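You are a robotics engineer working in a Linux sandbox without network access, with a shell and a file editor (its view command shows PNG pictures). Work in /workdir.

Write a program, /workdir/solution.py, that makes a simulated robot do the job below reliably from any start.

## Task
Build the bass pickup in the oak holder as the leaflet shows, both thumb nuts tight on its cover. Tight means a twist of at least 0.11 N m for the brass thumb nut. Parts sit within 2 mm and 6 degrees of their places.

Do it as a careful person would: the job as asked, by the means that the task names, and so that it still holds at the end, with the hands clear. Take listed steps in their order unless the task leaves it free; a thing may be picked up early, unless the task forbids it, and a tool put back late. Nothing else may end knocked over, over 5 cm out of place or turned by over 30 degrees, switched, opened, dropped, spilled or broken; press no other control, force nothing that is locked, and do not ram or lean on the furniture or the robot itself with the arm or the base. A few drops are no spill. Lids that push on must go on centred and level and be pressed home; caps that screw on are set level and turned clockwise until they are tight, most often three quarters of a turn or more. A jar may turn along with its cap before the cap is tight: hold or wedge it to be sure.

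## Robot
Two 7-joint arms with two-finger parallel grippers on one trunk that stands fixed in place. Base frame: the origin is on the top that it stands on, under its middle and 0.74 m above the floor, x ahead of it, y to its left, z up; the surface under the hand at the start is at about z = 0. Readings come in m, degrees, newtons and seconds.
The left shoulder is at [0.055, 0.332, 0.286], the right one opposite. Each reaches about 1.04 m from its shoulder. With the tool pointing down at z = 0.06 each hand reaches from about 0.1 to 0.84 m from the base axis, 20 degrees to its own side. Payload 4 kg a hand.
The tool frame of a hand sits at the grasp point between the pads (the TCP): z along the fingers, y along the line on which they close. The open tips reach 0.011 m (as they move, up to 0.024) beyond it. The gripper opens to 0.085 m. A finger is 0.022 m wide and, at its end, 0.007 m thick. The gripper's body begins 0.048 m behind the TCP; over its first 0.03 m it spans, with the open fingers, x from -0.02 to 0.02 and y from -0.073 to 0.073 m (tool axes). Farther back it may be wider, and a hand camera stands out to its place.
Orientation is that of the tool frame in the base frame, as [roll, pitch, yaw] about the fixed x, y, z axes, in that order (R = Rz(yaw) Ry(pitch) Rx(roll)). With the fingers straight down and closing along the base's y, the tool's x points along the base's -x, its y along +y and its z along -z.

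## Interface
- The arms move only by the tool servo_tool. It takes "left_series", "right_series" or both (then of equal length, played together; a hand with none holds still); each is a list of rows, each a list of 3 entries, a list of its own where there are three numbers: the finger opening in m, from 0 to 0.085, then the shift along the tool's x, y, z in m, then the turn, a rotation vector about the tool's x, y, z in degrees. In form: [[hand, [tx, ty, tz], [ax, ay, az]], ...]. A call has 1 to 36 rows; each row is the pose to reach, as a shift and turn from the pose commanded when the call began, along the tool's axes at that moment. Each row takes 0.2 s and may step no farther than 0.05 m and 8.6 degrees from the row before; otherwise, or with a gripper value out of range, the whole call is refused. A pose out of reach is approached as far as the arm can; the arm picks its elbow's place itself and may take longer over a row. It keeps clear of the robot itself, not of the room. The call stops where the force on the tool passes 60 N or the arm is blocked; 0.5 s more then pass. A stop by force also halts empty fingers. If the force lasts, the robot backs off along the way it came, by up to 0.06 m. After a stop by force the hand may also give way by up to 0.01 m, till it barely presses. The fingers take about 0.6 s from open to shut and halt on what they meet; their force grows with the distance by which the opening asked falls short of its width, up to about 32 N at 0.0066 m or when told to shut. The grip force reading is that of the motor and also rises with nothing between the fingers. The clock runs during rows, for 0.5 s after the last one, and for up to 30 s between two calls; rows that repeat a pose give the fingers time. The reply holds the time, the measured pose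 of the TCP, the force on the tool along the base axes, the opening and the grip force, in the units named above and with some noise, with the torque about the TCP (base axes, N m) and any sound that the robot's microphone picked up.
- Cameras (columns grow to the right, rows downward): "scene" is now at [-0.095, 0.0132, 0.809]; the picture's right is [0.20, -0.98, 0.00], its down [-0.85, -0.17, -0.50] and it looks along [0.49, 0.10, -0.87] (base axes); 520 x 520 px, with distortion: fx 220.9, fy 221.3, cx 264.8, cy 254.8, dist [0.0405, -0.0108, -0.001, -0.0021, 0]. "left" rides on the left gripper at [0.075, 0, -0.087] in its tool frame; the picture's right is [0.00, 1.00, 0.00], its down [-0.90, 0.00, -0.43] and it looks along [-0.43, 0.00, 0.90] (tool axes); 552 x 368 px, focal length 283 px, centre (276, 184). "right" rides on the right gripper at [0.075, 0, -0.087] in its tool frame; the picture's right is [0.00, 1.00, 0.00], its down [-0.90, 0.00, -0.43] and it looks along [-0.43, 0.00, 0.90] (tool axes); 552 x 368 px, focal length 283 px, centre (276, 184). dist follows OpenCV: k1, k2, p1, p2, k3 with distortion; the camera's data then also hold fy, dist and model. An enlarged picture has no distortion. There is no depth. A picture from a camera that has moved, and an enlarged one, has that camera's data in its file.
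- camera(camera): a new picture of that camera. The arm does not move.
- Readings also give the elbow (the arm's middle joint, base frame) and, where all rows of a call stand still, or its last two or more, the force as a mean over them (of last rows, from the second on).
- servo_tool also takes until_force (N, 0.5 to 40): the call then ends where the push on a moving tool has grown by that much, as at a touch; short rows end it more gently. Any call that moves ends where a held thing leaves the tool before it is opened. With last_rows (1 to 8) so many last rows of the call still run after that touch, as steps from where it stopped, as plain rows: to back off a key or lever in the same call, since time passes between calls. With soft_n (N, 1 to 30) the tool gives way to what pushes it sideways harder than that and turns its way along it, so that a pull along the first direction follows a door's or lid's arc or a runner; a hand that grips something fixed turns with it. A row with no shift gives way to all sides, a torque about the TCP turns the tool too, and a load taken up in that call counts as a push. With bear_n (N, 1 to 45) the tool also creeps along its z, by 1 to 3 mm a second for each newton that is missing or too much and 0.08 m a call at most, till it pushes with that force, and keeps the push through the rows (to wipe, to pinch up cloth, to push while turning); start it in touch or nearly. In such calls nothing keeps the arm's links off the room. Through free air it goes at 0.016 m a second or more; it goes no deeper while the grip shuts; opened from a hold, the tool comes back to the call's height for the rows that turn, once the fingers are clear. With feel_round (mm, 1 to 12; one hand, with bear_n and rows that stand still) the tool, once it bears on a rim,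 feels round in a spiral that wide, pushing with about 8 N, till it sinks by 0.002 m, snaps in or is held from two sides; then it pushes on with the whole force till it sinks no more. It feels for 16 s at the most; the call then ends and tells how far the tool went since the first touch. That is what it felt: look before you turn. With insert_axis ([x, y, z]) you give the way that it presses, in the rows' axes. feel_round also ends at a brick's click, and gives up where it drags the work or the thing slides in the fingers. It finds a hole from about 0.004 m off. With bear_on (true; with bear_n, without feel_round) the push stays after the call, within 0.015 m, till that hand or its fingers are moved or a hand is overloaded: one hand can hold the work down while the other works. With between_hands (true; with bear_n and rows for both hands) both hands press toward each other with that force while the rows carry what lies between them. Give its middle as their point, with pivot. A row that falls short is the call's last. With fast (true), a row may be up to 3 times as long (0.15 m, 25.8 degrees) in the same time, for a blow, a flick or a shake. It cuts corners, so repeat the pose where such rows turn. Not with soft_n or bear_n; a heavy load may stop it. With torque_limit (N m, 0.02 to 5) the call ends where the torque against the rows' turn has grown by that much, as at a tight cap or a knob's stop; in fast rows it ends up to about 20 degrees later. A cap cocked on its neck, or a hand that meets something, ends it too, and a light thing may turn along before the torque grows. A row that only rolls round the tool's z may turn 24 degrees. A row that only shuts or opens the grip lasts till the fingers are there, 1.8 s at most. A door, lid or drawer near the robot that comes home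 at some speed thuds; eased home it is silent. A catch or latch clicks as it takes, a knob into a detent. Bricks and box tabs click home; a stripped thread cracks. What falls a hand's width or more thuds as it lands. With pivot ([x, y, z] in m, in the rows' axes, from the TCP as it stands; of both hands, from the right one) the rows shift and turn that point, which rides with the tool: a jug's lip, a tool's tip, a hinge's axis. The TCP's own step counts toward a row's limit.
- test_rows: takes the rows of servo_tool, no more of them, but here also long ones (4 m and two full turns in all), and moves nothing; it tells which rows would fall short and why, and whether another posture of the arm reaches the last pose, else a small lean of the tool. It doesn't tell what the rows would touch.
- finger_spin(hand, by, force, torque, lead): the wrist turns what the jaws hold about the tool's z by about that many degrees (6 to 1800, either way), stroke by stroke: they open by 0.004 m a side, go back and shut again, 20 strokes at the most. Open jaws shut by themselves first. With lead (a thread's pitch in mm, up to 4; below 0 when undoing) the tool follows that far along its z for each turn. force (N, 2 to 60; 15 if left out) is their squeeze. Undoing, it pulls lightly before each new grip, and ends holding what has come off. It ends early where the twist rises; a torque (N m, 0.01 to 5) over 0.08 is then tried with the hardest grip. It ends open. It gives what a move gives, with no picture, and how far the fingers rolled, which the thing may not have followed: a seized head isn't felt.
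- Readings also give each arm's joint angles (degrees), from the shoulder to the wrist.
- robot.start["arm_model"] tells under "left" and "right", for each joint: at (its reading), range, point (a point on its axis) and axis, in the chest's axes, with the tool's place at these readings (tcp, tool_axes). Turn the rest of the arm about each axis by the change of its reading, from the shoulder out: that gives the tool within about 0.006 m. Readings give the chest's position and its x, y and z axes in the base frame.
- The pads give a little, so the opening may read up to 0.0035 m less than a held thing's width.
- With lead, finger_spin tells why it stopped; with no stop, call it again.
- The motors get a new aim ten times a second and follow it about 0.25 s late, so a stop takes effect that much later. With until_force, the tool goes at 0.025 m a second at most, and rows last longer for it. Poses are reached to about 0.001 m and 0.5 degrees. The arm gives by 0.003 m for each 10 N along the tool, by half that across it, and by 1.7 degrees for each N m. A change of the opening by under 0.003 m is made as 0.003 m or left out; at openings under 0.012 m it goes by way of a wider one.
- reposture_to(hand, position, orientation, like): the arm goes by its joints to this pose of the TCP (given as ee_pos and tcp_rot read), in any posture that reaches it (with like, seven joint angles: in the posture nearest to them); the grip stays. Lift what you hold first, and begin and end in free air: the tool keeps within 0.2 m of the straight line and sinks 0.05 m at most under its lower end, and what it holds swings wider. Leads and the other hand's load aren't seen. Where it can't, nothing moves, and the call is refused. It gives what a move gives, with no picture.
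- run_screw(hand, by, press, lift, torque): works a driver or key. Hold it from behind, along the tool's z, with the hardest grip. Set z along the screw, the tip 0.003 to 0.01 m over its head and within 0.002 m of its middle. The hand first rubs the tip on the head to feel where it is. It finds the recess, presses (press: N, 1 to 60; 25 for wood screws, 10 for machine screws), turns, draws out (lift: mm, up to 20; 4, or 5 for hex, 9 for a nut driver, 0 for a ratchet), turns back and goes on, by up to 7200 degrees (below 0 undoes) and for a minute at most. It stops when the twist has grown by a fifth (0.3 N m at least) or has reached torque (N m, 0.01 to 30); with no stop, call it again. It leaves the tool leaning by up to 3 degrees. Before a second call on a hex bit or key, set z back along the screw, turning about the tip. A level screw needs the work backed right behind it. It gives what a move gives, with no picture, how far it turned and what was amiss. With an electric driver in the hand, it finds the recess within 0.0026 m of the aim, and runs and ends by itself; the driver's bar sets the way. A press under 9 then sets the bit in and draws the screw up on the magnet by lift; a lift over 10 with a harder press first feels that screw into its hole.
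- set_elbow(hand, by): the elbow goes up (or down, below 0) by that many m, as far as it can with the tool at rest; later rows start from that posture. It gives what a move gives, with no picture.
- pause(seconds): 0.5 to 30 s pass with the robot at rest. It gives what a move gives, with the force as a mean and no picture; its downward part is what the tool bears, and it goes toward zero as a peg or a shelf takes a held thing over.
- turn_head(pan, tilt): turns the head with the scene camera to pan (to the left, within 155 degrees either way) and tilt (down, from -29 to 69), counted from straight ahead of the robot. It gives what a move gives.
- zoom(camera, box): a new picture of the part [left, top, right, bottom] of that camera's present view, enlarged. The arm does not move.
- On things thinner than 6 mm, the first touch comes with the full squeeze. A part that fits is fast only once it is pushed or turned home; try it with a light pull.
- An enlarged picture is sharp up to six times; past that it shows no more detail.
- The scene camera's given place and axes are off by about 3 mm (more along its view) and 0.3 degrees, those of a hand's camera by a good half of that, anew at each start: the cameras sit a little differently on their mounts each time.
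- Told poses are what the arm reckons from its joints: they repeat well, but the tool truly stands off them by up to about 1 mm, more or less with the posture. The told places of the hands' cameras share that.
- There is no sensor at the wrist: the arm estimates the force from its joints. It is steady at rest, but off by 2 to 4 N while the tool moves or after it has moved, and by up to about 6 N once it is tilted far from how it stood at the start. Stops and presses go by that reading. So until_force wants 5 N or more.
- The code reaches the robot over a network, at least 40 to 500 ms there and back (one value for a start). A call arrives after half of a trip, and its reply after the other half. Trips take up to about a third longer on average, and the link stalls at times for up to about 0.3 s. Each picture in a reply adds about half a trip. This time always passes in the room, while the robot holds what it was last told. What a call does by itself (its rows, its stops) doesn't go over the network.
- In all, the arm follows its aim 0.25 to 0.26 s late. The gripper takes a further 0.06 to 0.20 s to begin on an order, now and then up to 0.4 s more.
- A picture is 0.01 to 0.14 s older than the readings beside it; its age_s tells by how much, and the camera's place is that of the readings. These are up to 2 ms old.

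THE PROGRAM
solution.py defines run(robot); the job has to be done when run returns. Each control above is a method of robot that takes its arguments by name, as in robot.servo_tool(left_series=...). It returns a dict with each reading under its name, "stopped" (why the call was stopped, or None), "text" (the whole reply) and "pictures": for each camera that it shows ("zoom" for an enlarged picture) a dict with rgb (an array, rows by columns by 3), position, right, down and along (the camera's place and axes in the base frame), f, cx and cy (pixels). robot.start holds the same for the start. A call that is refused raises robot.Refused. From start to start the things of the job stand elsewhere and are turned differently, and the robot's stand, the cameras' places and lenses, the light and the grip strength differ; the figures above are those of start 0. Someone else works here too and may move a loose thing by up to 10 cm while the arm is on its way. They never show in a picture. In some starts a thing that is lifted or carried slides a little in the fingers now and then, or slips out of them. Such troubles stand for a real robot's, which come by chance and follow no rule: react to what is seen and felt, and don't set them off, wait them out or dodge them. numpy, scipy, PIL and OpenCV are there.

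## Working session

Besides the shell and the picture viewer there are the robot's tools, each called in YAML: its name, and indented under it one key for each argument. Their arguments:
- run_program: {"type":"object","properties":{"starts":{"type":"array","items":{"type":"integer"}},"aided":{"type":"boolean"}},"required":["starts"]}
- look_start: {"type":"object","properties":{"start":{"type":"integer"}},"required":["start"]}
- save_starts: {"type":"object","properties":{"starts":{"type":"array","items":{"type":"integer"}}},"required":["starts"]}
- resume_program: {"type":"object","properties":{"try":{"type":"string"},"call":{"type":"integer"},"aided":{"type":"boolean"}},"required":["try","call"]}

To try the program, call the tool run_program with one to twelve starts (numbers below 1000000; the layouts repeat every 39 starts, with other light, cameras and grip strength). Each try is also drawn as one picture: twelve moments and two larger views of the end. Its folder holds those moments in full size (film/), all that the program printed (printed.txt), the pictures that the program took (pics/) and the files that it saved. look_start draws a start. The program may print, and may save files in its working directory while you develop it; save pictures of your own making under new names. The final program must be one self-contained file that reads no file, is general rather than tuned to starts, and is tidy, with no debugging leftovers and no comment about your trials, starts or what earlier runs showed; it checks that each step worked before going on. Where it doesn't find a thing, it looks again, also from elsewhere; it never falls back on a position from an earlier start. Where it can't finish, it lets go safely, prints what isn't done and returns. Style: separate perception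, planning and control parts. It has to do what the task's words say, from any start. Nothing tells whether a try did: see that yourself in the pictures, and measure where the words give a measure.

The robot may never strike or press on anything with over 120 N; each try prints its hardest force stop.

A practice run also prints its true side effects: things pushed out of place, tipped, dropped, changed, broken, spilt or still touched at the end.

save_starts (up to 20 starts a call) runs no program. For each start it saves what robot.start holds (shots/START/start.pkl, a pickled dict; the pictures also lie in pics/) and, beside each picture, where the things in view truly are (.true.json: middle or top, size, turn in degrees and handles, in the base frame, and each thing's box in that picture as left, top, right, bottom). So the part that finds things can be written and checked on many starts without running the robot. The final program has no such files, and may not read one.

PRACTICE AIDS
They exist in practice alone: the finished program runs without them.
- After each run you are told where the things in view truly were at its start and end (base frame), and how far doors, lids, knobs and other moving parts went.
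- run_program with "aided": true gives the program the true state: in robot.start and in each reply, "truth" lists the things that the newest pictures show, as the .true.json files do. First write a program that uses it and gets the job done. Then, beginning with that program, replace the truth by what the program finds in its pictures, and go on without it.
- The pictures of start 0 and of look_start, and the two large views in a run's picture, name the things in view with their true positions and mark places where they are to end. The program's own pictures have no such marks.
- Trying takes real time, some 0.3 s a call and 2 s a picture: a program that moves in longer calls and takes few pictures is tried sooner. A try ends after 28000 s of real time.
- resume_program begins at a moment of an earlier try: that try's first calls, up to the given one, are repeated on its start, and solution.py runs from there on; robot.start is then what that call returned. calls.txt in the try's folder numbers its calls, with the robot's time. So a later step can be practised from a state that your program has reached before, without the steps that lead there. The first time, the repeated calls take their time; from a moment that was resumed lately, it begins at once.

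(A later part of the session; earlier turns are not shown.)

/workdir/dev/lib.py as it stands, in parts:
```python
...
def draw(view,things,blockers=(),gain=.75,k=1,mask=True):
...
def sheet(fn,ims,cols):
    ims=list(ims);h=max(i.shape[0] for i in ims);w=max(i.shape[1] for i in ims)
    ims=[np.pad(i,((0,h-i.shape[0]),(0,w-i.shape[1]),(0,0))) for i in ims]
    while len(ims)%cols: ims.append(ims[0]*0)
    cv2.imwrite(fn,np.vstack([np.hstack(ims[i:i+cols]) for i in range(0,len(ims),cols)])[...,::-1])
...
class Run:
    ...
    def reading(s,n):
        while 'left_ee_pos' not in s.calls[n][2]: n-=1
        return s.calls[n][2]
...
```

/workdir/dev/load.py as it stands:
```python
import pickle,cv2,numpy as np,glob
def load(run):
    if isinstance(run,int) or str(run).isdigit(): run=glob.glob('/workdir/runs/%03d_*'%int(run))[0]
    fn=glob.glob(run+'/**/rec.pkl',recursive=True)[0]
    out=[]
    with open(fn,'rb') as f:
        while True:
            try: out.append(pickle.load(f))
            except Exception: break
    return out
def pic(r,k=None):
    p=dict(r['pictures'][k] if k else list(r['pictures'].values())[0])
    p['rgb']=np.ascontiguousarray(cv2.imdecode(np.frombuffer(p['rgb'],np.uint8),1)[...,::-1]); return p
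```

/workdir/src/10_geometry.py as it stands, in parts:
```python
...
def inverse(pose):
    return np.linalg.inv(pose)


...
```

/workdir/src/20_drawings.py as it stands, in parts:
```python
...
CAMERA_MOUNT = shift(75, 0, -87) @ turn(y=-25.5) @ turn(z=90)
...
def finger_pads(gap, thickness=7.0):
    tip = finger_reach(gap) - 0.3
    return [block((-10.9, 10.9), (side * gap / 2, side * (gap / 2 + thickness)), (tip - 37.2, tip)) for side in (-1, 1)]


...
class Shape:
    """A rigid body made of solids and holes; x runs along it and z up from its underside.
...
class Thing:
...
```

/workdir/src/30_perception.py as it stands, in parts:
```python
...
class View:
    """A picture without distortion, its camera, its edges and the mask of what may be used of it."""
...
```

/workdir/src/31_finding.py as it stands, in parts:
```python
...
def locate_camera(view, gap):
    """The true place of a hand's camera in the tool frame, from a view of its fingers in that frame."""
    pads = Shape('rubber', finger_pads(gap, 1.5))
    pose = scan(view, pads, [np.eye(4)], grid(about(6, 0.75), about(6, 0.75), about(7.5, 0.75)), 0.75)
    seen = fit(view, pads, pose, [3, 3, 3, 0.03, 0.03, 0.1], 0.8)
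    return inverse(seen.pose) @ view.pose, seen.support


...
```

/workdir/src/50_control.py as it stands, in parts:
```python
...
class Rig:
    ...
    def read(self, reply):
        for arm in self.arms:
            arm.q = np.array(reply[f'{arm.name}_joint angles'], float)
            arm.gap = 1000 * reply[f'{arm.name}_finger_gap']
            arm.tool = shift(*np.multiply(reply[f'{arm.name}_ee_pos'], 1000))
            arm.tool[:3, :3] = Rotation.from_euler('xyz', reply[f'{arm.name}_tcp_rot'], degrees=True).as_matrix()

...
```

run_program:
  starts: [49,70,71,72,73,74,75,39,44,56,60,77]

```text
start 49: the program ran to its end; ended at 1370 s after 513 calls; force stops 0; side effects: none; picture: runs/035_start49/film.png
truly, at the start (base frame, m): pickup base plate middle [0.215, -0.141, 0.019], turned -83.0 degrees; bar magnet middle [0.315, -0.111, 0.003], turned 66.0 degrees; wound coil middle [0.389, 0.167, 0.007], turned 88.0 degrees; bar magnet middle [0.392, -0.084, 0.003], turned -122.0 degrees; wound coil middle [0.225, 0.066, 0.007], turned 95.0 degrees; steel pole middle [0.265, 0.179, 0.01], turned 83.0 degrees; steel pole middle [0.189, 0.311, 0.01], turned 133.0 degrees; steel pole middle [0.514, 0.339, 0.01], turned -77.0 degrees; steel pole middle [0.173, 0.13, 0.01], turned 23.0 degrees; steel pole middle [0.407, 0.349, 0.01], turned 169.0 degrees; steel pole middle [0.474, 0.366, 0.01], turned 95.0 degrees; steel pole middle [0.434, 0.029, 0.01], turned -16.0 degrees; steel pole middle [0.408, 0.247, 0.01], turned -62.0 degrees; pickup cover middle [0.466, 0.131, 0.012], turned -86.0 degrees; brass thumb nut middle [0.27, 0.101, 0.006], turned 109.0 degrees; brass thumb nut middle [0.424, 0.291, 0.006], turned 131.0 degrees
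truly, at the end (base frame, m): pickup base plate middle [0.334, 0.077, 0.035], turned -90.0 degrees; wound coil middle [0.345, 0.077, 0.035], turned 90.0 degrees; wound coil middle [0.322, 0.077, 0.035], turned 90.0 degrees; steel pole middle [0.346, 0.113, 0.037], turned 158.0 degrees; steel pole middle [0.322, 0.095, 0.037], turned -147.0 degrees; steel pole middle [0.321, 0.077, 0.037], turned 175.0 degrees; steel pole middle [0.346, 0.095, 0.037], turned -142.0 degrees; steel pole middle [0.322, 0.041, 0.037], turned -11.0 degrees; steel pole middle [0.346, 0.077, 0.037], turned 100.0 degrees; steel pole middle [0.322, 0.113, 0.037], turned -147.0 degrees; steel pole middle [0.346, 0.041, 0.037], turned 57.0 degrees; steel pole middle [0.346, 0.059, 0.037], turned -95.0 degrees; pickup cover middle [0.334, 0.076, 0.033], turned -90.0 degrees; brass thumb nut middle [0.333, 0.013, 0.051], turned -59.0 degrees; brass thumb nut middle [0.334, 0.141, 0.051], turned -4.0 degrees
The pickup is built and both thumb nuts are tight.
setbacks: 6
real time 1068 cpu 120

start 70: the program ran to its end; ended at 1289 s after 478 calls; force stops 0; side effects: none; picture: runs/035_start70/film.png
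truly, at the start (base frame, m): pickup base plate middle [0.215, -0.101, 0.019], turned -101.0 degrees; bar magnet middle [0.411, 0.04, 0.003], turned 66.0 degrees; wound coil middle [0.435, 0.204, 0.007], turned 146.0 degrees; bar magnet middle [0.461, -0.224, 0.003], turned 124.0 degrees; wound coil middle [0.18, 0.109, 0.007], turned -57.0 degrees; steel pole middle [0.362, 0.238, 0.01], turned -166.0 degrees; steel pole middle [0.348, 0.32, 0.01], turned -112.0 degrees; steel pole middle [0.44, 0.364, 0.01], turned -97.0 degrees; steel pole middle [0.416, 0.134, 0.01], turned 7.0 degrees; steel pole middle [0.479, 0.129, 0.01], turned -128.0 degrees; steel pole middle [0.347, 0.284, 0.01], turned 140.0 degrees; steel pole middle [0.38, 0.344, 0.01], turned -136.0 degrees; steel pole middle [0.398, 0.1, 0.01], turned -23.0 degrees; steel pole middle [0.409, 0.343, 0.01], turned -16.0 degrees; pickup cover middle [0.355, -0.137, 0.012], turned 110.0 degrees; brass thumb nut middle [0.388, 0.306, 0.006], turned -155.0 degrees
truly, at the end (base frame, m): pickup base plate middle [0.334, 0.078, 0.035], turned -90.0 degrees; bar magnet middle [0.346, 0.078, 0.024], turned 91.0 degrees; wound coil middle [0.322, 0.078, 0.035], turned 91.0 degrees; wound coil middle [0.346, 0.078, 0.035], turned -89.0 degrees; steel pole middle [0.346, 0.096, 0.037], turned -168.0 degrees; steel pole middle [0.323, 0.042, 0.037], turned 147.0 degrees; steel pole middle [0.322, 0.096, 0.037], turned -123.0 degrees; steel pole middle [0.347, 0.06, 0.037], turned 23.0 degrees; steel pole middle [0.346, 0.078, 0.037], turned 153.0 degrees; steel pole middle [0.345, 0.114, 0.037], turned 147.0 degrees; steel pole middle [0.323, 0.06, 0.037], turned 169.0 degrees; steel pole middle [0.347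, 0.042, 0.037], turned 57.0 degrees; steel pole middle [0.322, 0.114, 0.037], turned -114.0 degrees; steel pole middle [0.322, 0.078, 0.037], turned -48.0 degrees; pickup cover middle [0.334, 0.078, 0.033], turned 90.0 degrees; brass thumb nut middle [0.335, 0.014, 0.051], turned 67.0 degrees
The pickup is built and both thumb nuts are tight.
setbacks: 1
real time 938 cpu 100

start 71: the program ran to its end; ended at 1870 s after 705 calls; force stops 0; side effects: none; picture: runs/035_start71/film.png
truly, at the start (base frame, m): pickup base plate middle [0.18, 0.216, 0.019], turned 71.0 degrees; bar magnet middle [0.425, -0.04, 0.003], turned 96.0 degrees; wound coil middle [0.356, 0.51, 0.007], turned 180.0 degrees; bar magnet middle [0.26, -0.135, 0.003], turned 98.0 degrees; wound coil middle [0.44, 0.32, 0.007], turned 8.0 degrees; steel pole middle [0.353, 0.357, 0.01], turned 135.0 degrees; steel pole middle [0.45, 0.477, 0.01], turned 33.0 degrees; steel pole middle [0.399, 0.13, 0.01], turned 1.0 degrees; steel pole middle [0.307, 0.298, 0.01], turned 120.0 degrees; steel pole middle [0.398, 0.102, 0.01], turned -73.0 degrees; steel pole middle [0.411, 0.242, 0.01], turned -171.0 degrees; steel pole middle [0.45, 0.101, 0.01], turned 14.0 degrees; pickup cover middle [0.348, -0.038, 0.012], turned -76.0 degrees; brass thumb nut middle [0.341, 0.415, 0.006], turned -90.0 degrees; brass thumb nut middle [0.439, 0.205, 0.006], turned 153.0 degrees; pole block middle [0.259, 0.392, 0.006], turned -90.0 degrees
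truly, at the end (base frame, m): pickup base plate middle [0.334, 0.177, 0.035], turned 90.0 degrees; wound coil middle [0.322, 0.176, 0.035], turned 90.0 degrees; wound coil middle [0.346, 0.176, 0.035], turned -90.0 degrees; steel pole middle [0.323, 0.212, 0.037], turned -57.0 degrees; steel pole middle [0.323, 0.158, 0.037], turned -147.0 degrees; steel pole middle [0.323, 0.14, 0.037], turned -102.0 degrees; steel pole middle [0.347, 0.194, 0.037], turned 11.0 degrees; steel pole middle [0.323, 0.194, 0.037], turned 78.0 degrees; steel pole middle [0.347, 0.158, 0.037], turned 101.0 degrees; steel pole middle [0.323, 0.176, 0.037], turned -12.0 degrees; steel pole middle [0.347, 0.14, 0.037], turned 169.0 degrees; steel pole middle [0.347, 0.212, 0.037], turned -79.0 degrees; pickup cover middle [0.335, 0.176, 0.033], turned -90.0 degrees; brass thumb nut middle [0.335, 0.241, 0.051], turned -101.0 degrees; brass thumb nut middle [0.333, 0.113, 0.051], turned 32.0 degrees
The pickup is built and both thumb nuts are tight.
setbacks: 4
real time 1229 cpu 146

start 72: the program ran to its end; ended at 1433 s after 521 calls; force stops 0; side effects: none; picture: runs/035_start72/film.png
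truly, at the start (base frame, m): pickup base plate middle [0.288, 0.033, 0.019], turned 53.0 degrees; bar magnet middle [0.239, 0.176, 0.003], turned 23.0 degrees; bar magnet middle [0.478, 0.401, 0.003], turned -78.0 degrees; wound coil middle [0.476, 0.55, 0.007], turned -96.0 degrees; steel pole middle [0.416, 0.545, 0.01], turned 143.0 degrees; steel pole middle [0.324, 0.539, 0.01], turned -18.0 degrees; steel pole middle [0.373, 0.427, 0.01], turned -3.0 degrees; steel pole middle [0.404, 0.39, 0.01], turned -4.0 degrees; steel pole middle [0.459, 0.328, 0.01], turned 8.0 degrees; steel pole middle [0.274, 0.377, 0.01], turned -132.0 degrees; pickup cover middle [0.445, 0.198, 0.012], turned -68.0 degrees; brass thumb nut middle [0.327, 0.417, 0.006], turned 114.0 degrees; brass thumb nut middle [0.172, 0.102, 0.006], turned 176.0 degrees; burnt valve middle [0.296, -0.151, 0.063], turned -105.0 degrees; output valve middle [0.242, -0.151, 0.063], turned -62.0 degrees; pole block middle [0.259, 0.492, 0.006], turned -90.0 degrees
truly, at the end (base frame, m): pickup base plate middle [0.334, 0.277, 0.035], turned 90.0 degrees; wound coil middle [0.323, 0.276, 0.035], turned -90.0 degrees; bar magnet middle [0.347, 0.277, 0.024], turned -90.0 degrees; wound coil middle [0.347, 0.276, 0.035], turned -90.0 degrees; steel pole middle [0.323, 0.294, 0.037], turned -166.0 degrees; steel pole middle [0.323, 0.312, 0.037], turned -124.0 degrees; steel pole middle [0.347, 0.312, 0.037], turned 124.0 degrees; steel pole middle [0.347, 0.294, 0.037], turned -57.0 degrees; steel pole middle [0.347, 0.276, 0.037], turned -33.0 degrees; steel pole middle [0.347, 0.24, 0.037], turned -101.0 degrees; steel pole middle [0.347, 0.258, 0.037], turned -20.0 degrees; steel pole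 middle [0.323, 0.276, 0.037], turned 124.0 degrees; pickup cover middle [0.335, 0.276, 0.033], turned -90.0 degrees; brass thumb nut middle [0.335, 0.213, 0.051], turned -29.0 degrees; brass thumb nut middle [0.334, 0.341, 0.051], turned 131.0 degrees
The pickup is built and both thumb nuts are tight.
setbacks: 7
real time 1040 cpu 131

start 73: the program ran to its end; ended at 1382 s after 486 calls; force stops 0; side effects: none; picture: runs/035_start73/film.png
truly, at the start (base frame, m): pickup base plate middle [0.174, -0.223, 0.019], turned -98.0 degrees; bar magnet middle [0.458, 0.041, 0.003], turned -41.0 degrees; wound coil middle [0.375, 0.35, 0.007], turned 124.0 degrees; bar magnet middle [0.398, -0.08, 0.003], turned 59.0 degrees; wound coil middle [0.187, 0.146, 0.007], turned 108.0 degrees; steel pole middle [0.429, 0.209, 0.01], turned -13.0 degrees; steel pole middle [0.475, 0.235, 0.01], turned -127.0 degrees; steel pole middle [0.468, 0.341, 0.01], turned -112.0 degrees; steel pole middle [0.463, 0.133, 0.01], turned -69.0 degrees; steel pole middle [0.485, 0.171, 0.01], turned 35.0 degrees; pickup cover middle [0.154, -0.037, 0.012], turned 160.0 degrees; brass thumb nut middle [0.327, -0.146, 0.006], turned -106.0 degrees; pickup leaflet middle [0.614, 0.062, 0.133], turned -89.0 degrees; pole block middle [0.259, 0.292, 0.006], turned -90.0 degrees; burnt valve middle [0.296, -0.351, 0.063], turned -105.0 degrees; output valve middle [0.242, -0.351, 0.063], turned -62.0 degrees
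truly, at the end (base frame, m): pickup base plate middle [0.335, 0.078, 0.035], turned -90.0 degrees; bar magnet middle [0.323, 0.077, 0.024], turned -90.0 degrees; wound coil middle [0.347, 0.077, 0.035], turned 90.0 degrees; bar magnet middle [0.347, 0.077, 0.024], turned 91.0 degrees; wound coil middle [0.323, 0.077, 0.035], turned 90.0 degrees; steel pole middle [0.322, 0.095, 0.037], turned -77.0 degrees; steel pole middle [0.346, 0.077, 0.037], turned 5.0 degrees; steel pole middle [0.323, 0.077, 0.037], turned -11.0 degrees; steel pole middle [0.323, 0.041, 0.037], turned -79.0 degrees; steel pole middle [0.323, 0.059, 0.037], turned -169.0 degrees; steel pole middle [0.347, 0.059, 0.037], turned -100.0 degrees; steel pole middle [0.346, 0.113, 0.037], turned -57.0 degrees; steel pole middle [0.346, 0.095, 0.037], turned -30.0 degrees; steel pole middle [0.323, 0.113, 0.037], turned 79.0 degrees; pickup cover middle [0.335, 0.077, 0.033], turned 90.0 degrees; brass thumb nut middle [0.335, 0.142, 0.051], turned 45.0 degrees
The pickup is built and both thumb nuts are tight.
setbacks: 1
real time 967 cpu 87

start 74: the program ran to its end; ended at 917 s after 427 calls; force stops 0; side effects: none; picture: runs/035_start74/film.png
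truly, at the start (base frame, m): pickup base plate middle [0.372, -0.011, 0.019], turned -5.0 degrees; bar magnet middle [0.555, -0.119, 0.003], turned 142.0 degrees; wound coil middle [0.131, 0.195, 0.007], turned 144.0 degrees; bar magnet middle [0.188, 0.054, 0.003], turned 97.0 degrees; wound coil middle [0.371, 0.415, 0.007], turned -130.0 degrees; steel pole middle [0.248, 0.158, 0.01], turned 89.0 degrees; steel pole middle [0.219, 0.283, 0.01], turned 148.0 degrees; steel pole middle [0.578, 0.422, 0.01], turned -106.0 degrees; steel pole middle [0.258, 0.001, 0.01], turned -165.0 degrees; steel pole middle [0.248, 0.267, 0.01], turned 125.0 degrees; steel pole middle [0.264, 0.226, 0.01], turned 65.0 degrees; steel pole middle [0.364, 0.319, 0.01], turned 24.0 degrees; steel pole middle [0.416, 0.295, 0.01], turned -121.0 degrees; steel pole middle [0.333, 0.334, 0.01], turned 17.0 degrees; pickup cover middle [0.429, 0.176, 0.012], turned 98.0 degrees; brass thumb nut middle [0.102, 0.087, 0.006], turned -135.0 degrees
truly, at the end (base frame, m): pickup base plate middle [0.334, 0.177, 0.035], turned 90.0 degrees; wound coil middle [0.322, 0.177, 0.035], turned -90.0 degrees; wound coil middle [0.346, 0.178, 0.035], turned 90.0 degrees; steel pole middle [0.347, 0.16, 0.037], turned 80.0 degrees; steel pole middle [0.054, 0.405, 0.01], turned -121.0 degrees; steel pole middle [0.346, 0.196, 0.037], turned 146.0 degrees; steel pole middle [0.323, 0.194, 0.037], turned 10.0 degrees; steel pole middle [0.346, 0.178, 0.037], turned 107.0 degrees; steel pole middle [0.346, 0.141, 0.037], turned 145.0 degrees; steel pole middle [0.323, 0.141, 0.037], turned -56.0 degrees; steel pole middle [0.323, 0.177, 0.037], turned -139.0 degrees; steel pole middle [0.322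, 0.159, 0.037], turned -12.0 degrees; pickup cover middle [0.47, 0.108, 0.012], turned 105.0 degrees; brass thumb nut middle [0.102, 0.087, 0.006], turned -135.0 degrees; brass thumb nut middle [0.456, 0.327, 0.006], turned -20.0 degrees
Giving up: the near pole 5 could not be put in: the pole cannot be got at.
Not done: near pole 5, cover, right thumb nut, left thumb nut.
setbacks: 17
real time 715 cpu 171

start 75: the program ran to its end; ended at 1322 s after 497 calls; force stops 0; side effects: none; picture: runs/035_start75/film.png
truly, at the start (base frame, m): pickup base plate middle [0.168, -0.155, 0.019], turned 1.0 degrees; bar magnet middle [0.467, 0.093, 0.003], turned 101.0 degrees; wound coil middle [0.342, 0.277, 0.007], turned 109.0 degrees; bar magnet middle [0.547, -0.198, 0.003], turned 77.0 degrees; wound coil middle [0.464, 0.286, 0.007], turned -78.0 degrees; steel pole middle [0.271, -0.037, 0.01], turned -113.0 degrees; steel pole middle [0.414, 0.323, 0.01], turned -179.0 degrees; steel pole middle [0.516, 0.359, 0.01], turned -83.0 degrees; steel pole middle [0.262, 0.166, 0.01], turned 43.0 degrees; steel pole middle [0.257, 0.052, 0.01], turned 14.0 degrees; steel pole middle [0.414, 0.087, 0.01], turned -25.0 degrees; steel pole middle [0.237, 0.134, 0.01], turned 82.0 degrees; pickup cover middle [0.358, -0.19, 0.012], turned 112.0 degrees; brass thumb nut middle [0.32, -0.072, 0.006], turned -57.0 degrees; pickup leaflet middle [0.604, 0.079, 0.133], turned -92.0 degrees; pole block middle [0.259, 0.292, 0.006], turned -90.0 degrees
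truly, at the end (base frame, m): pickup base plate middle [0.334, 0.077, 0.035], turned 90.0 degrees; bar magnet middle [0.346, 0.077, 0.024], turned 90.0 degrees; wound coil middle [0.347, 0.077, 0.035], turned 90.0 degrees; bar magnet middle [0.322, 0.076, 0.024], turned 90.0 degrees; wound coil middle [0.322, 0.076, 0.035], turned -89.0 degrees; steel pole middle [0.346, 0.112, 0.037], turned -101.0 degrees; steel pole middle [0.322, 0.058, 0.037], turned 170.0 degrees; steel pole middle [0.322, 0.112, 0.037], turned 125.0 degrees; steel pole middle [0.322, 0.094, 0.037], turned -78.0 degrees; steel pole middle [0.322, 0.076, 0.037], turned 57.0 degrees; steel pole middle [0.346, 0.094, 0.037], turned 34.0 degrees; steel pole middle [0.347, 0.04, 0.037], turned -48.0 degrees; steel pole middle [0.347, 0.058, 0.037], turned -56.0 degrees; steel pole middle [0.346, 0.076, 0.037], turned 122.0 degrees; pickup cover middle [0.335, 0.076, 0.033], turned 90.0 degrees; brass thumb nut middle [0.335, 0.013, 0.051], turned -52.0 degrees
The pickup is built and both thumb nuts are tight.
setbacks: 4
real time 951 cpu 81

start 39: the program ran to its end; ended at 11 s after 7 calls; force stops 0; side effects: none; picture: runs/035_start39/film.png
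truly, at the start (base frame, m): pickup base plate middle [0.435, 0.106, 0.019], turned -110.0 degrees; bar magnet middle [0.21, 0.034, 0.003], turned -63.0 degrees; wound coil middle [0.139, 0.186, 0.007], turned -84.0 degrees; bar magnet middle [0.534, -0.226, 0.003], turned 123.0 degrees; wound coil middle [0.541, 0.365, 0.007], turned -73.0 degrees; steel pole middle [0.353, 0.367, 0.01], turned 124.0 degrees; steel pole middle [0.229, -0.016, 0.005], turned -155.0 degrees; steel pole middle [0.408, 0.223, 0.01], turned 45.0 degrees; steel pole middle [0.224, 0.171, 0.01], turned 97.0 degrees; steel pole middle [0.469, -0.044, 0.01], turned -91.0 degrees; steel pole middle [0.395, 0.364, 0.01], turned -124.0 degrees; steel pole middle [0.329, 0.238, 0.01], turned 164.0 degrees; steel pole middle [0.239, 0.141, 0.01], turned 56.0 degrees; steel pole middle [0.173, 0.38, 0.01], turned -134.0 degrees; steel pole middle [0.373, 0.29, 0.01], turned 69.0 degrees; pickup cover middle [0.402, -0.153, 0.012], turned -40.0 degrees
truly, at the end (base frame, m): pickup base plate middle [0.435, 0.106, 0.019], turned -110.0 degrees; bar magnet middle [0.21, 0.034, 0.003], turned -63.0 degrees; wound coil middle [0.139, 0.186, 0.007], turned -84.0 degrees; bar magnet middle [0.534, -0.226, 0.003], turned 123.0 degrees; wound coil middle [0.541, 0.365, 0.007], turned -73.0 degrees; steel pole middle [0.353, 0.367, 0.01], turned 124.0 degrees; steel pole middle [0.229, -0.016, 0.005], turned -155.0 degrees; steel pole middle [0.408, 0.223, 0.01], turned 45.0 degrees; steel pole middle [0.224, 0.171, 0.01], turned 97.0 degrees; steel pole middle [0.469, -0.044, 0.01], turned -91.0 degrees; steel pole middle [0.395, 0.364, 0.01], turned -124.0 degrees; steel pole middle [0.329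, 0.238, 0.01], turned 164.0 degrees; steel pole middle [0.239, 0.141, 0.01], turned 56.0 degrees; steel pole middle [0.173, 0.38, 0.01], turned -134.0 degrees; steel pole middle [0.373, 0.29, 0.01], turned 69.0 degrees; pickup cover middle [0.402, -0.153, 0.012], turned -40.0 degrees
Giving up: the left camera does not show the fingers.
Not done: base plate, far magnet, near magnet, far coil, near coil, far pole 1, far pole 2, far pole 3, far pole 4, far pole 5, near pole 1, near pole 2, near pole 3, near pole 4, near pole 5, cover, right thumb nut, left thumb nut.
setbacks: 0
real time 3 cpu 1

start 44: the program ran to its end; ended at 1380 s after 485 calls; force stops 0; side effects: none; picture: runs/035_start44/film.png
truly, at the start (base frame, m): pickup base plate middle [0.219, -0.183, 0.019], turned 12.0 degrees; bar magnet middle [0.251, -0.069, 0.003], turned -108.0 degrees; wound coil middle [0.163, 0.13, 0.007], turned -104.0 degrees; bar magnet middle [0.45, 0.171, 0.003], turned -99.0 degrees; wound coil middle [0.392, 0.282, 0.007], turned 57.0 degrees; steel pole middle [0.433, 0.095, 0.01], turned 156.0 degrees; steel pole middle [0.482, 0.291, 0.01], turned 71.0 degrees; steel pole middle [0.211, 0.199, 0.01], turned 21.0 degrees; steel pole middle [0.148, 0.338, 0.01], turned -86.0 degrees; steel pole middle [0.395, 0.064, 0.01], turned -120.0 degrees; steel pole middle [0.243, 0.157, 0.01], turned -6.0 degrees; steel pole middle [0.169, 0.291, 0.01], turned 47.0 degrees; steel pole middle [0.136, 0.364, 0.01], turned -121.0 degrees; steel pole middle [0.214, 0.131, 0.01], turned 35.0 degrees; steel pole middle [0.397, 0.172, 0.01], turned -125.0 degrees; pickup cover middle [0.439, -0.116, 0.012], turned 58.0 degrees
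truly, at the end (base frame, m): pickup base plate middle [0.334, 0.077, 0.035], turned 90.0 degrees; bar magnet middle [0.322, 0.076, 0.024], turned -89.0 degrees; wound coil middle [0.323, 0.076, 0.035], turned -89.0 degrees; bar magnet middle [0.347, 0.076, 0.024], turned -89.0 degrees; wound coil middle [0.347, 0.076, 0.035], turned 90.0 degrees; steel pole middle [0.347, 0.058, 0.037], turned 169.0 degrees; steel pole middle [0.323, 0.058, 0.037], turned -33.0 degrees; steel pole middle [0.323, 0.04, 0.037], turned 20.0 degrees; steel pole middle [0.323, 0.094, 0.037], turned -11.0 degrees; steel pole middle [0.347, 0.04, 0.037], turned 169.0 degrees; steel pole middle [0.346, 0.094, 0.037], turned -17.0 degrees; steel pole middle [0.322, 0.076, 0.037], turned 101.0 degrees; steel pole middle [0.322, 0.112, 0.037], turned -47.0 degrees; steel pole middle [0.346, 0.112, 0.037], turned 13.0 degrees; steel pole middle [0.346, 0.076, 0.037], turned -100.0 degrees; pickup cover middle [0.334, 0.076, 0.033], turned 90.0 degrees
The pickup is built and both thumb nuts are tight.
setbacks: 1
real time 1007 cpu 97

start 56: the program ran to its end; ended at 1295 s after 459 calls; force stops 0; side effects: none; picture: runs/035_start56/film.png
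truly, at the start (base frame, m): pickup base plate middle [0.135, 0.008, 0.019], turned -79.0 degrees; bar magnet middle [0.246, 0.029, 0.003], turned -49.0 degrees; wound coil middle [0.143, 0.2, 0.007], turned 168.0 degrees; bar magnet middle [0.472, -0.21, 0.003], turned -140.0 degrees; wound coil middle [0.424, -0.039, 0.007], turned 77.0 degrees; steel pole middle [0.427, 0.281, 0.01], turned 121.0 degrees; steel pole middle [0.346, 0.232, 0.01], turned 144.0 degrees; steel pole middle [0.432, 0.106, 0.01], turned 71.0 degrees; steel pole middle [0.412, 0.147, 0.01], turned 66.0 degrees; steel pole middle [0.441, 0.208, 0.01], turned -128.0 degrees; steel pole middle [0.471, 0.128, 0.01], turned -167.0 degrees; steel pole middle [0.385, 0.32, 0.01], turned -95.0 degrees; steel pole middle [0.432, 0.053, 0.01], turned -57.0 degrees; pickup cover middle [0.283, -0.115, 0.012], turned -105.0 degrees; brass thumb nut middle [0.364, 0.28, 0.006], turned 45.0 degrees; brass thumb nut middle [0.475, 0.096, 0.006], turned -160.0 degrees
truly, at the end (base frame, m): pickup base plate middle [0.334, 0.077, 0.035], turned -90.0 degrees; wound coil middle [0.322, 0.076, 0.035], turned -90.0 degrees; wound coil middle [0.346, 0.076, 0.035], turned 90.0 degrees; steel pole middle [0.323, 0.076, 0.037], turned -12.0 degrees; steel pole middle [0.323, 0.094, 0.037], turned 11.0 degrees; steel pole middle [0.322, 0.04, 0.037], turned 146.0 degrees; steel pole middle [0.346, 0.058, 0.037], turned 80.0 degrees; steel pole middle [0.346, 0.076, 0.037], turned 79.0 degrees; steel pole middle [0.323, 0.058, 0.037], turned -114.0 degrees; steel pole middle [0.346, 0.094, 0.037], turned 169.0 degrees; steel pole middle [0.346, 0.112, 0.037], turned -142.0 degrees; steel pole middle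 [0.323, 0.112, 0.037], turned -109.0 degrees; steel pole middle [0.346, 0.04, 0.037], turned 34.0 degrees; pickup cover middle [0.334, 0.076, 0.033], turned -90.0 degrees; brass thumb nut middle [0.334, 0.141, 0.051], turned -107.0 degrees; brass thumb nut middle [0.333, 0.013, 0.051], turned -150.0 degrees
The pickup is built and both thumb nuts are tight.
setbacks: 1
real time 937 cpu 86

start 60: the program ran to its end; ended at 1433 s after 465 calls; force stops 0; side effects: none; picture: runs/035_start60/film.png
truly, at the start (base frame, m): pickup base plate middle [0.117, -0.1, 0.019], turned -160.0 degrees; bar magnet middle [0.424, 0.017, 0.003], turned -179.0 degrees; wound coil middle [0.489, 0.381, 0.007], turned -13.0 degrees; bar magnet middle [0.457, -0.059, 0.003], turned 162.0 degrees; wound coil middle [0.463, 0.125, 0.007], turned -72.0 degrees; steel pole middle [0.432, 0.213, 0.01], turned -106.0 degrees; steel pole middle [0.349, 0.219, 0.01], turned 48.0 degrees; steel pole middle [0.352, 0.381, 0.01], turned -57.0 degrees; steel pole middle [0.414, -0.106, 0.01], turned -89.0 degrees; pickup cover middle [0.305, -0.093, 0.012], turned -166.0 degrees; brass thumb nut middle [0.19, 0.173, 0.006], turned 174.0 degrees; brass thumb nut middle [0.114, 0.064, 0.006], turned 114.0 degrees; pickup leaflet middle [0.618, 0.077, 0.133], turned -90.0 degrees; pole block middle [0.259, 0.292, 0.006], turned -90.0 degrees; burnt valve middle [0.296, -0.351, 0.063], turned -105.0 degrees; output valve middle [0.242, -0.351, 0.063], turned -62.0 degrees
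truly, at the end (base frame, m): pickup base plate middle [0.334, 0.077, 0.035], turned -90.0 degrees; bar magnet middle [0.323, 0.077, 0.024], turned -90.0 degrees; wound coil middle [0.323, 0.077, 0.035], turned -90.0 degrees; wound coil middle [0.347, 0.077, 0.035], turned -90.0 degrees; steel pole middle [0.347, 0.113, 0.037], turned -123.0 degrees; steel pole middle [0.323, 0.077, 0.037], turned 123.0 degrees; steel pole middle [0.347, 0.095, 0.037], turned 34.0 degrees; steel pole middle [0.347, 0.059, 0.037], turned 34.0 degrees; steel pole middle [0.322, 0.113, 0.037], turned 147.0 degrees; steel pole middle [0.322, 0.095, 0.037], turned 170.0 degrees; steel pole middle [0.347, 0.077, 0.037], turned -11.0 degrees; steel pole middle [0.323, 0.059, 0.037], turned -56.0 degrees; pickup cover middle [0.335, 0.076, 0.033], turned -90.0 degrees; brass thumb nut middle [0.335, 0.013, 0.051], turned -55.0 degrees; brass thumb nut middle [0.334, 0.141, 0.051], turned -12.0 degrees
The pickup is built and both thumb nuts are tight.
setbacks: 1
real time 1057 cpu 93

start 77: the program ran to its end; ended at 1362 s after 551 calls; force stops 0; side effects: none; picture: runs/035_start77/film.png
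truly, at the start (base frame, m): pickup base plate middle [0.224, -0.108, 0.019], turned 67.0 degrees; bar magnet middle [0.459, -0.001, 0.003], turned -62.0 degrees; wound coil middle [0.144, 0.205, 0.007], turned 107.0 degrees; bar magnet middle [0.496, 0.151, 0.003], turned 85.0 degrees; wound coil middle [0.374, 0.349, 0.007], turned 119.0 degrees; steel pole middle [0.444, 0.145, 0.01], turned 63.0 degrees; steel pole middle [0.437, 0.364, 0.01], turned -75.0 degrees; steel pole middle [0.331, 0.468, 0.01], turned 66.0 degrees; steel pole middle [0.437, 0.331, 0.01], turned 30.0 degrees; steel pole middle [0.239, 0.502, 0.01], turned -48.0 degrees; steel pole middle [0.454, 0.411, 0.01], turned -170.0 degrees; steel pole middle [0.224, 0.213, 0.01], turned -26.0 degrees; steel pole middle [0.461, 0.09, 0.01], turned 40.0 degrees; pickup cover middle [0.359, -0.051, 0.012], turned -79.0 degrees; brass thumb nut middle [0.409, 0.134, 0.006], turned 90.0 degrees; brass thumb nut middle [0.407, 0.232, 0.006], turned -154.0 degrees
truly, at the end (base frame, m): pickup base plate middle [0.334, 0.177, 0.035], turned 90.0 degrees; bar magnet middle [0.346, 0.178, 0.024], turned -89.0 degrees; wound coil middle [0.322, 0.177, 0.035], turned 91.0 degrees; bar magnet middle [0.322, 0.178, 0.024], turned 91.0 degrees; wound coil middle [0.346, 0.178, 0.035], turned 91.0 degrees; steel pole middle [0.347, 0.142, 0.037], turned 147.0 degrees; steel pole middle [0.323, 0.142, 0.037], turned -89.0 degrees; steel pole middle [0.321, 0.214, 0.037], turned -56.0 degrees; steel pole middle [0.346, 0.178, 0.037], turned 35.0 degrees; steel pole middle [0.322, 0.178, 0.037], turned 35.0 degrees; steel pole middle [0.346, 0.214, 0.037], turned -10.0 degrees; steel pole middle [0.322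, 0.196, 0.037], turned -102.0 degrees; steel pole middle [0.322, 0.16, 0.037], turned 57.0 degrees; steel pole middle [0.347, 0.16, 0.037], turned -33.0 degrees; steel pole middle [0.346, 0.196, 0.037], turned 57.0 degrees; pickup cover middle [0.334, 0.177, 0.033], turned -89.0 degrees
The pickup is built and both thumb nuts are tight.
setbacks: 1
real time 1052 cpu 102
```

```bash
cd /workdir && export OMP_NUM_THREADS=1 OPENBLAS_NUM_THREADS=1 && cat dev/lib.py dev/show.py; cat runs/035_start39/calls.txt | cut -c1-160; ls runs/035_start39/pics; for s in 49 70 71 72 73 74 75 44 56 60 77; do echo "== $s"; grep SETBACK runs/035_start$s/log.txt | cut -c1-110 | head -9; done
```

```text
import glob as _g,sys,pickle,time
sys.path.insert(0,'/workdir/dev')
from load import *
for _f in sorted(_g.glob('/workdir/'+__import__('os').environ.get('SRC','src')+'/*.py')): exec(compile(open(_f).read(),_f,'exec'))
np.set_printoptions(precision=1,suppress=True,linewidth=170)
def arms(st):
    chest=shift(*np.multiply(st['chest position'],1000)); chest[:3,:3]=np.array(st['chest axes']).T
    return {h:Arm(h,st['arm_model'][h],chest) for h in('left','right')}
def tp(r,h):
    T=shift(*np.multiply(r[h+'_ee_pos'],1000));T[:3,:3]=Rotation.from_euler('xyz',r[h+'_tcp_rot'],degrees=True).as_matrix();return T
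def draw(view,things,blockers=(),gain=.75,k=1,mask=True):
    im=np.clip((view.rgb/255.)**gain*255,0,255).astype('u1').copy()
    if mask: im[view.usable==0]=(im[view.usable==0]*[.75,.75,1]).astype('u1')
    im=cv2.resize(im,None,fx=k,fy=k,interpolation=cv2.INTER_CUBIC)
    for t in things:
        e=view.edges(t.shape,t.pose,blockers)
        for u in view.project(apply(t.pose,e[:,0]))*k:
            if abs(u).max()<5000: cv2.circle(im,tuple(((u-.5)*16).astype(int).tolist()),12,(0,255,0),-1,cv2.LINE_AA,4)
        u=view.project(t.middle)*k
        if abs(u).max()<5000: cv2.putText(im,'%s %.2f'%(t.shape.name[-5:],t.support),(int(u[0])+8,int(u[1])-8),0,.4,(255,255,0),1)
    return im
def sheet(fn,ims,cols):
    ims=list(ims);h=max(i.shape[0] for i in ims);w=max(i.shape[1] for i in ims)
    ims=[np.pad(i,((0,h-i.shape[0]),(0,w-i.shape[1]),(0,0))) for i in ims]
    while len(ims)%cols: ims.append(ims[0]*0)
    cv2.imwrite(fn,np.vstack([np.hstack(ims[i:i+cols]) for i in range(0,len(ims),cols)])[...,::-1])
def tw(P): return np.r_[P[:3,3],rotation_vector(P)]
SH={s.name:s for s in list(KIT)+[HOLDER,POLE_BLOCK]}
class Run:
    def __init__(s,name):
        s.L=load(name if '/' in name else 'runs/'+name.replace('_','_start'));s.calls={n:(name,kw,r) for n,name,kw,r,t in s.L if not name.startswith('note')}
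        s.states=[(n,kw) for n,name,kw,r,t in s.L if name=='note:state'];s.fits=[(n,kw) for n,name,kw,r,t in s.L if name=='note:fit']
        s.cam={h:a[0] for h,a in s.states[0][1]['blob']['arms'].items()} if s.states else {'left':CAMERA_MOUNT,'right':CAMERA_MOUNT}
    def reading(s,n):
        while 'left_ee_pos' not in s.calls[n][2]: n-=1
        return s.calls[n][2]
    def view(s,n,mask=True):
        name,kw,r=s.calls[n];p=pic(r);h=kw['camera'];A=arms(s.calls[0][2]);rd=s.reading(n)
        for k,a in A.items(): a.q=np.array(rd[k+'_joint angles']);a.gap=1000*rd[k+'_finger_gap'];a.tool=tp(rd,k)
        if h=='scene': v=View(p,camera_pose(p))
        else: A[h].tool=camera_pose(p)@inverse(CAMERA_MOUNT);v=View(p,A[h].tool@s.cam[h]);v.tool=A[h].tool;v.gap=A[h].gap
        class R: arms=list(A.values())
        return Rig.masked(R,v) if mask else v
    def bench(s,n):
        b=[kw for m,kw in s.states if m<n][-1]['blob'];B=Bench(Thing(HOLDER,b['frame']));B.frame=b['frame']
        for seat,p in zip(B.seats,b['seats']): seat.pose=p
        B.pole_block.pose=b['block'];B.leaflet.pose=b['leaflet'];B.cells=b['cells'];B.doubt=b['doubt'].copy();B.loose=[Thing(SH[a],p,su) for a,p,su in b['loose']];return B
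    def truth(s,n,name=''):
        return [(t['name'],np.round(np.array(t['centre'])*1000,1).tolist(),t.get('turn'),t.get('tilt')) for t in s.calls[n][2].get('truth',[]) if name in t['name']]
def crop(im,uv,k=2,w=276,h=184):
    x,y=int(np.clip(uv[0]-w/2,0,im.shape[1]-w)),int(np.clip(uv[1]-h/2,0,im.shape[0]-h));return im[y:y+h,x:x+w]
exec(open('/workdir/dev/lib.py').read())
# show.py run:call,call ...   draws the noted fits on the pictures
ims=[];k=float(sys.argv[1])
for a in sys.argv[2:]:
    r,ns=a.split(':');R=Run(r)
    for n in map(int,ns.split(',')):
        v=R.view(n);th=[Thing(SH[kw['shape']],kw['pose'],kw['support']) for m,kw in R.fits if m==n and kw['shape'] in SH]
        im=draw(v,th,k=k,gain=.6);cv2.putText(im,f'{r}:{n}',(5,15),0,.5,(255,0,0),1);ims.append(im)
sheet('pics/s0.png',ims,3 if k<1.3 else 2)
1 3.1 s reposture_to
2 8.6 s reposture_to
3 9.6 s servo_tool
4 9.7 s zoom
5 9.9 s zoom
6 10.1 s zoom
7 11.0 s reposture_to
000_left.json
000_left.png
000_right.json
000_right.png
000_scene.json
000_scene.png
005_zoom.json
005_zoom.png
006_zoom.json
006_zoom.png
007_zoom.json
007_zoom.png
== 49
  36  35.3 !! SETBACK base plate the left arm was stopped on its way
  36  35.3 !! SETBACK base plate the base plate has slipped out of the fingers
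 103  60.1 !! SETBACK far coil the coil has slipped out of the fingers
 143  71.1 !! SETBACK far pole 1 the pole cannot be got at
 224  88.8 !! SETBACK far pole 5 the left arm was stopped on its way
 225  88.8 !! SETBACK far pole 5 the pole has slipped out of the fingers
== 70
  77  49.1 !! SETBACK near magnet the fingers did not get hold of the magnet
== 71
  49  47.5 !! SETBACK far magnet the right arm was stopped on its way
  49  47.5 !! SETBACK far magnet the magnet has slipped out of the fingers
 160  82.9 !! SETBACK far pole 1 the left arm was stopped on its way
 160  82.9 !! SETBACK far pole 1 the pole has slipped out of the fingers
== 72
  31  45.6 !! SETBACK base plate the right arm was stopped on its way
  31  45.6 !! SETBACK base plate the base plate has slipped out of the fingers
  73  65.0 !! SETBACK far magnet the left arm was stopped on its way
  73  65.0 !! SETBACK far magnet the magnet has slipped out of the fingers
 318 114.1 !! SETBACK near pole 4 the pole has gone from its place
 455 128.4 !! SETBACK left thumb nut the left arm was stopped on its way
 455 128.4 !! SETBACK left thumb nut the thumb nut has slipped out of the fingers
== 73
  53  30.1 !! SETBACK far magnet the magnet has slipped out of the fingers
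== 74
  74  50.4 !! SETBACK near magnet the fingers did not get hold of the magnet
 264  81.4 !! SETBACK near pole 3 the pole has gone from its place
 285  89.6 !! SETBACK near pole 4 the pole has gone from its place
 309  99.8 !! SETBACK near pole 5 the pole cannot be got at
 316 103.8 !! SETBACK near pole 5 the pole cannot be got at
 319 107.6 !! SETBACK near pole 5 the pole cannot be got at
 326 117.6 !! SETBACK near pole 5 the pole cannot be got at
 334 123.2 !! SETBACK near pole 5 the pole cannot be got at
 344 127.5 !! SETBACK near pole 5 the pole cannot be got at
== 75
  34  24.1 !! SETBACK base plate the base plate has slipped out of the fingers
  83  33.1 !! SETBACK near magnet the magnet has slipped out of the fingers
  94  35.5 !! SETBACK near magnet the right arm was stopped on its way
  94  35.5 !! SETBACK near magnet the magnet has slipped out of the fingers
== 44
 272  76.4 !! SETBACK near pole 4 the pole has gone from its place
== 56
  69  45.1 !! SETBACK near magnet the fingers did not get hold of the magnet
== 60
  71  43.5 !! SETBACK near magnet the magnet has gone from its place
== 77
  30  32.4 !! SETBACK base plate the base plate has slipped out of the fingers
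```

```bash
cd /workdir && export OMP_NUM_THREADS=1 OPENBLAS_NUM_THREADS=1 && cat > /tmp/a.py <<'E'
exec(open('/workdir/dev/lib.py').read())
import glob
ims=[]
for d in sorted(glob.glob('runs/03[5]_start*')+glob.glob('runs/02[234]_start*')):
    R=Run(d);out=[]
    for n in range(1,16):
        if n not in R.calls: break
        name,kw,r=R.calls[n]
        if name=='zoom' and kw['camera']!='scene':
            h=kw['camera'];v=View(pic(r),CAMERA_MOUNT);gap=1000*R.reading(n)[h+'_finger_gap']
            cam,s=locate_camera(v,gap);out.append('%s %.2f %s'%(h[0],s,(cam-CAMERA_MOUNT)[:3,3].round(1)))
            if d.endswith('035_start39') and n in(4,5) or d.endswith('035_start44') :
                pads=Thing(Shape('rubber',finger_pads(gap,1.5)),inverse(cam@inverse(CAMERA_MOUNT)),s)
                ims.append(draw(v,[pads],k=1.4,gain=.5))
        if name=='zoom' and kw['camera']=='scene': break
    print(d[5:],out)
sheet('pics/s0.png',ims,2)
E
python3 /tmp/a.py
```

```text
022_start11 ['l 0.63 [-2.6 -0.5  0. ]', 'r 0.81 [ 1.6  0.3 -1.4]']
022_start12 ['l 0.65 [ 0.5  0.9 -1.5]', 'r 0.70 [-1.1 -0.6 -1. ]']
022_start13 ['l 0.75 [-0.3 -2.1  0. ]', 'r 0.78 [-2.1 -0.7  1.3]']
022_start17 ['l 0.76 [-0.1 -0.8 -0.3]', 'r 0.81 [ 0.2  0.7 -2.8]']
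022_start18 ['l 0.65 [-0.9  1.6 -1.3]', 'r 0.78 [-0.6  1.1 -1.1]']
022_start2 ['l 0.72 [-0.9  1.  -1.1]', 'r 0.78 [ 0.2 -0.6  0. ]']
022_start20 ['l 0.59 [-1.  -0.9 -0.9]', 'r 0.79 [-0.9  0.1  0.2]']
022_start3 ['l 0.66 [-0.9  2.1 -1. ]', 'r 0.69 [ 1.8 -2.  -1.1]']
022_start5 ['l 0.70 [ 2.3  0.8 -1.4]', 'r 0.71 [ 0.   0.4 -0.8]']
022_start7 ['l 0.64 [-1.9  0.6  2.1]', 'r 0.74 [ 0.9 -1.4 -1.4]']
022_start8 ['l 0.78 [-2.5  0.1  1.3]', 'r 0.76 [-1.1  1.   0.2]']
022_start9 ['l 0.76 [ 2.  -1.1 -2.4]', 'r 0.76 [ 1.3 -1.4 -4.4]']
023_start14 ['l 0.73 [-0.3  1.3 -0.3]', 'r 0.80 [-1.8 -0.9  0.2]']
023_start15 ['l 0.69 [-1.2  0.8 -1.5]', 'r 0.78 [-1.8  1.3  0.7]']
023_start16 ['l 0.72 [-0.3  0.1 -1.6]', 'r 0.75 [-1.6 -0.1  0. ]']
023_start21 ['l 0.68 [-0.4  0.3  0.6]', 'r 0.82 [-1.3  0.4 -0.3]']
023_start22 ['l 0.80 [-0.3 -0.4 -1.3]', 'r 0.80 [-0.3  0.7  0.3]']
023_start23 ['l 0.62 [-0.3 -1.6  0. ]', 'r 0.78 [-1.5  1.1  1.9]']
023_start25 ['l 0.65 [-1.  -0.2  2.8]', 'r 0.75 [-0.2  1.3 -0.5]']
023_start26 ['l 0.67 [ 1.9 -0.  -0.3]', 'r 0.77 [ 1.5 -0.1 -2.6]']
023_start28 ['l 0.72 [ 1.1  1.1 -2.2]', 'r 0.83 [-1.3  1.2  3.1]']
023_start30 ['l 0.63 [-1.7  0.3  2.6]', 'r 0.81 [ 0.9 -0.5  1.1]']
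023_start6 ['l 0.63 [ 1.2  1.6 -1.5]', 'r 0.79 [ 0.2 -0.4 -0.4]']
023_start7 ['l 0.64 [-1.9  0.6  2.1]', 'r 0.74 [ 0.9 -1.5 -1.5]']
024_start1 ['l 0.67 [-0.5 -1.7  2.3]', 'r 0.73 [ 2.3 -0.6 -4. ]']
024_start10 ['l 0.66 [ 0.3  1.8 -2.7]', 'r 0.77 [0.1 3.6 2.3]']
024_start24 ['l 0.76 [ 0.6 -0.1  0. ]', 'r 0.78 [ 1.   0.3 -1.6]']
024_start30 ['l 0.62 [-1.7  0.3  2.6]', 'r 0.81 [ 0.9 -0.5  1.1]']
024_start31 ['l 0.74 [ 0.6 -1.  -2.8]', 'r 0.69 [-0.7  0.2  1.5]']
024_start32 ['l 0.64 [ 0.   0.8 -1.1]', 'r 0.80 [ 0.8  0.3 -1.1]']
024_start33 ['l 0.62 [ 3.1  0.5 -3.9]', 'r 0.79 [-1.4  1.   0.2]']
024_start34 ['l 0.75 [ 1.4  2.1 -0.1]', 'r 0.78 [-0.4  1.7  1.5]']
024_start35 ['l 0.63 [-0.3  0.3  0.5]', 'r 0.82 [-0.7 -1.2  1. ]']
024_start36 ['l 0.72 [-0.9  0.3 -0.8]', 'r 0.57 [-1.3  0.3 -0.5]']
024_start37 ['l 0.74 [ 2.1  0.7 -3.5]', 'r 0.78 [ 1.1  1.  -1.5]']
024_start38 ['l 0.63 [-0.5  1.2  0.4]', 'r 0.80 [-0.7  1.5  1. ]']
035_start39 ['l 0.36 [-1.8  1.9 -2.7]', 'l 0.36 [-1.8  1.9 -2.7]', 'l 0.35 [-1.8  1.9 -2.6]']
035_start44 ['l 0.69 [-1.1 -1.1 -2.1]', 'r 0.79 [ 0.7 -0.3 -0.2]']
035_start49 ['l 0.64 [-2.3  0.7 -0.2]', 'r 0.79 [ 0.1 -0.8 -0.9]']
035_start56 ['l 0.71 [-1.8  1.  -0.6]', 'r 0.80 [-1.4  2.3  0.1]']
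035_start60 ['l 0.68 [-2.   0.7  1.6]', 'r 0.76 [ 1.2  0.4 -1. ]']
035_start70 ['l 0.64 [-0.2  0.7 -2.1]', 'r 0.83 [-1.2 -0.  -0.2]']
035_start71 ['l 0.62 [-0.4 -0.5 -0.2]', 'r 0.75 [ 0.3 -0.1 -1.1]']
035_start72 ['l 0.68 [-0.3  0.8 -1.9]', 'r 0.77 [-1.7 -1.   1.8]']
035_start73 ['l 0.81 [-1.3 -1.9  2. ]', 'r 0.76 [-1.2  0.7 -1.6]']
035_start74 ['l 0.68 [-0.1 -0.6 -0.6]', 'r 0.78 [ 0.7  0.8 -0.5]']
035_start75 ['l 0.74 [-0.1  0.1  0.2]', 'r 0.80 [ 1.8  0.8 -1.2]']
035_start77 ['l 0.65 [ 1.5  0.6 -1.2]', 'r 0.79 [ 1.8 -0.5 -1.4]']
```

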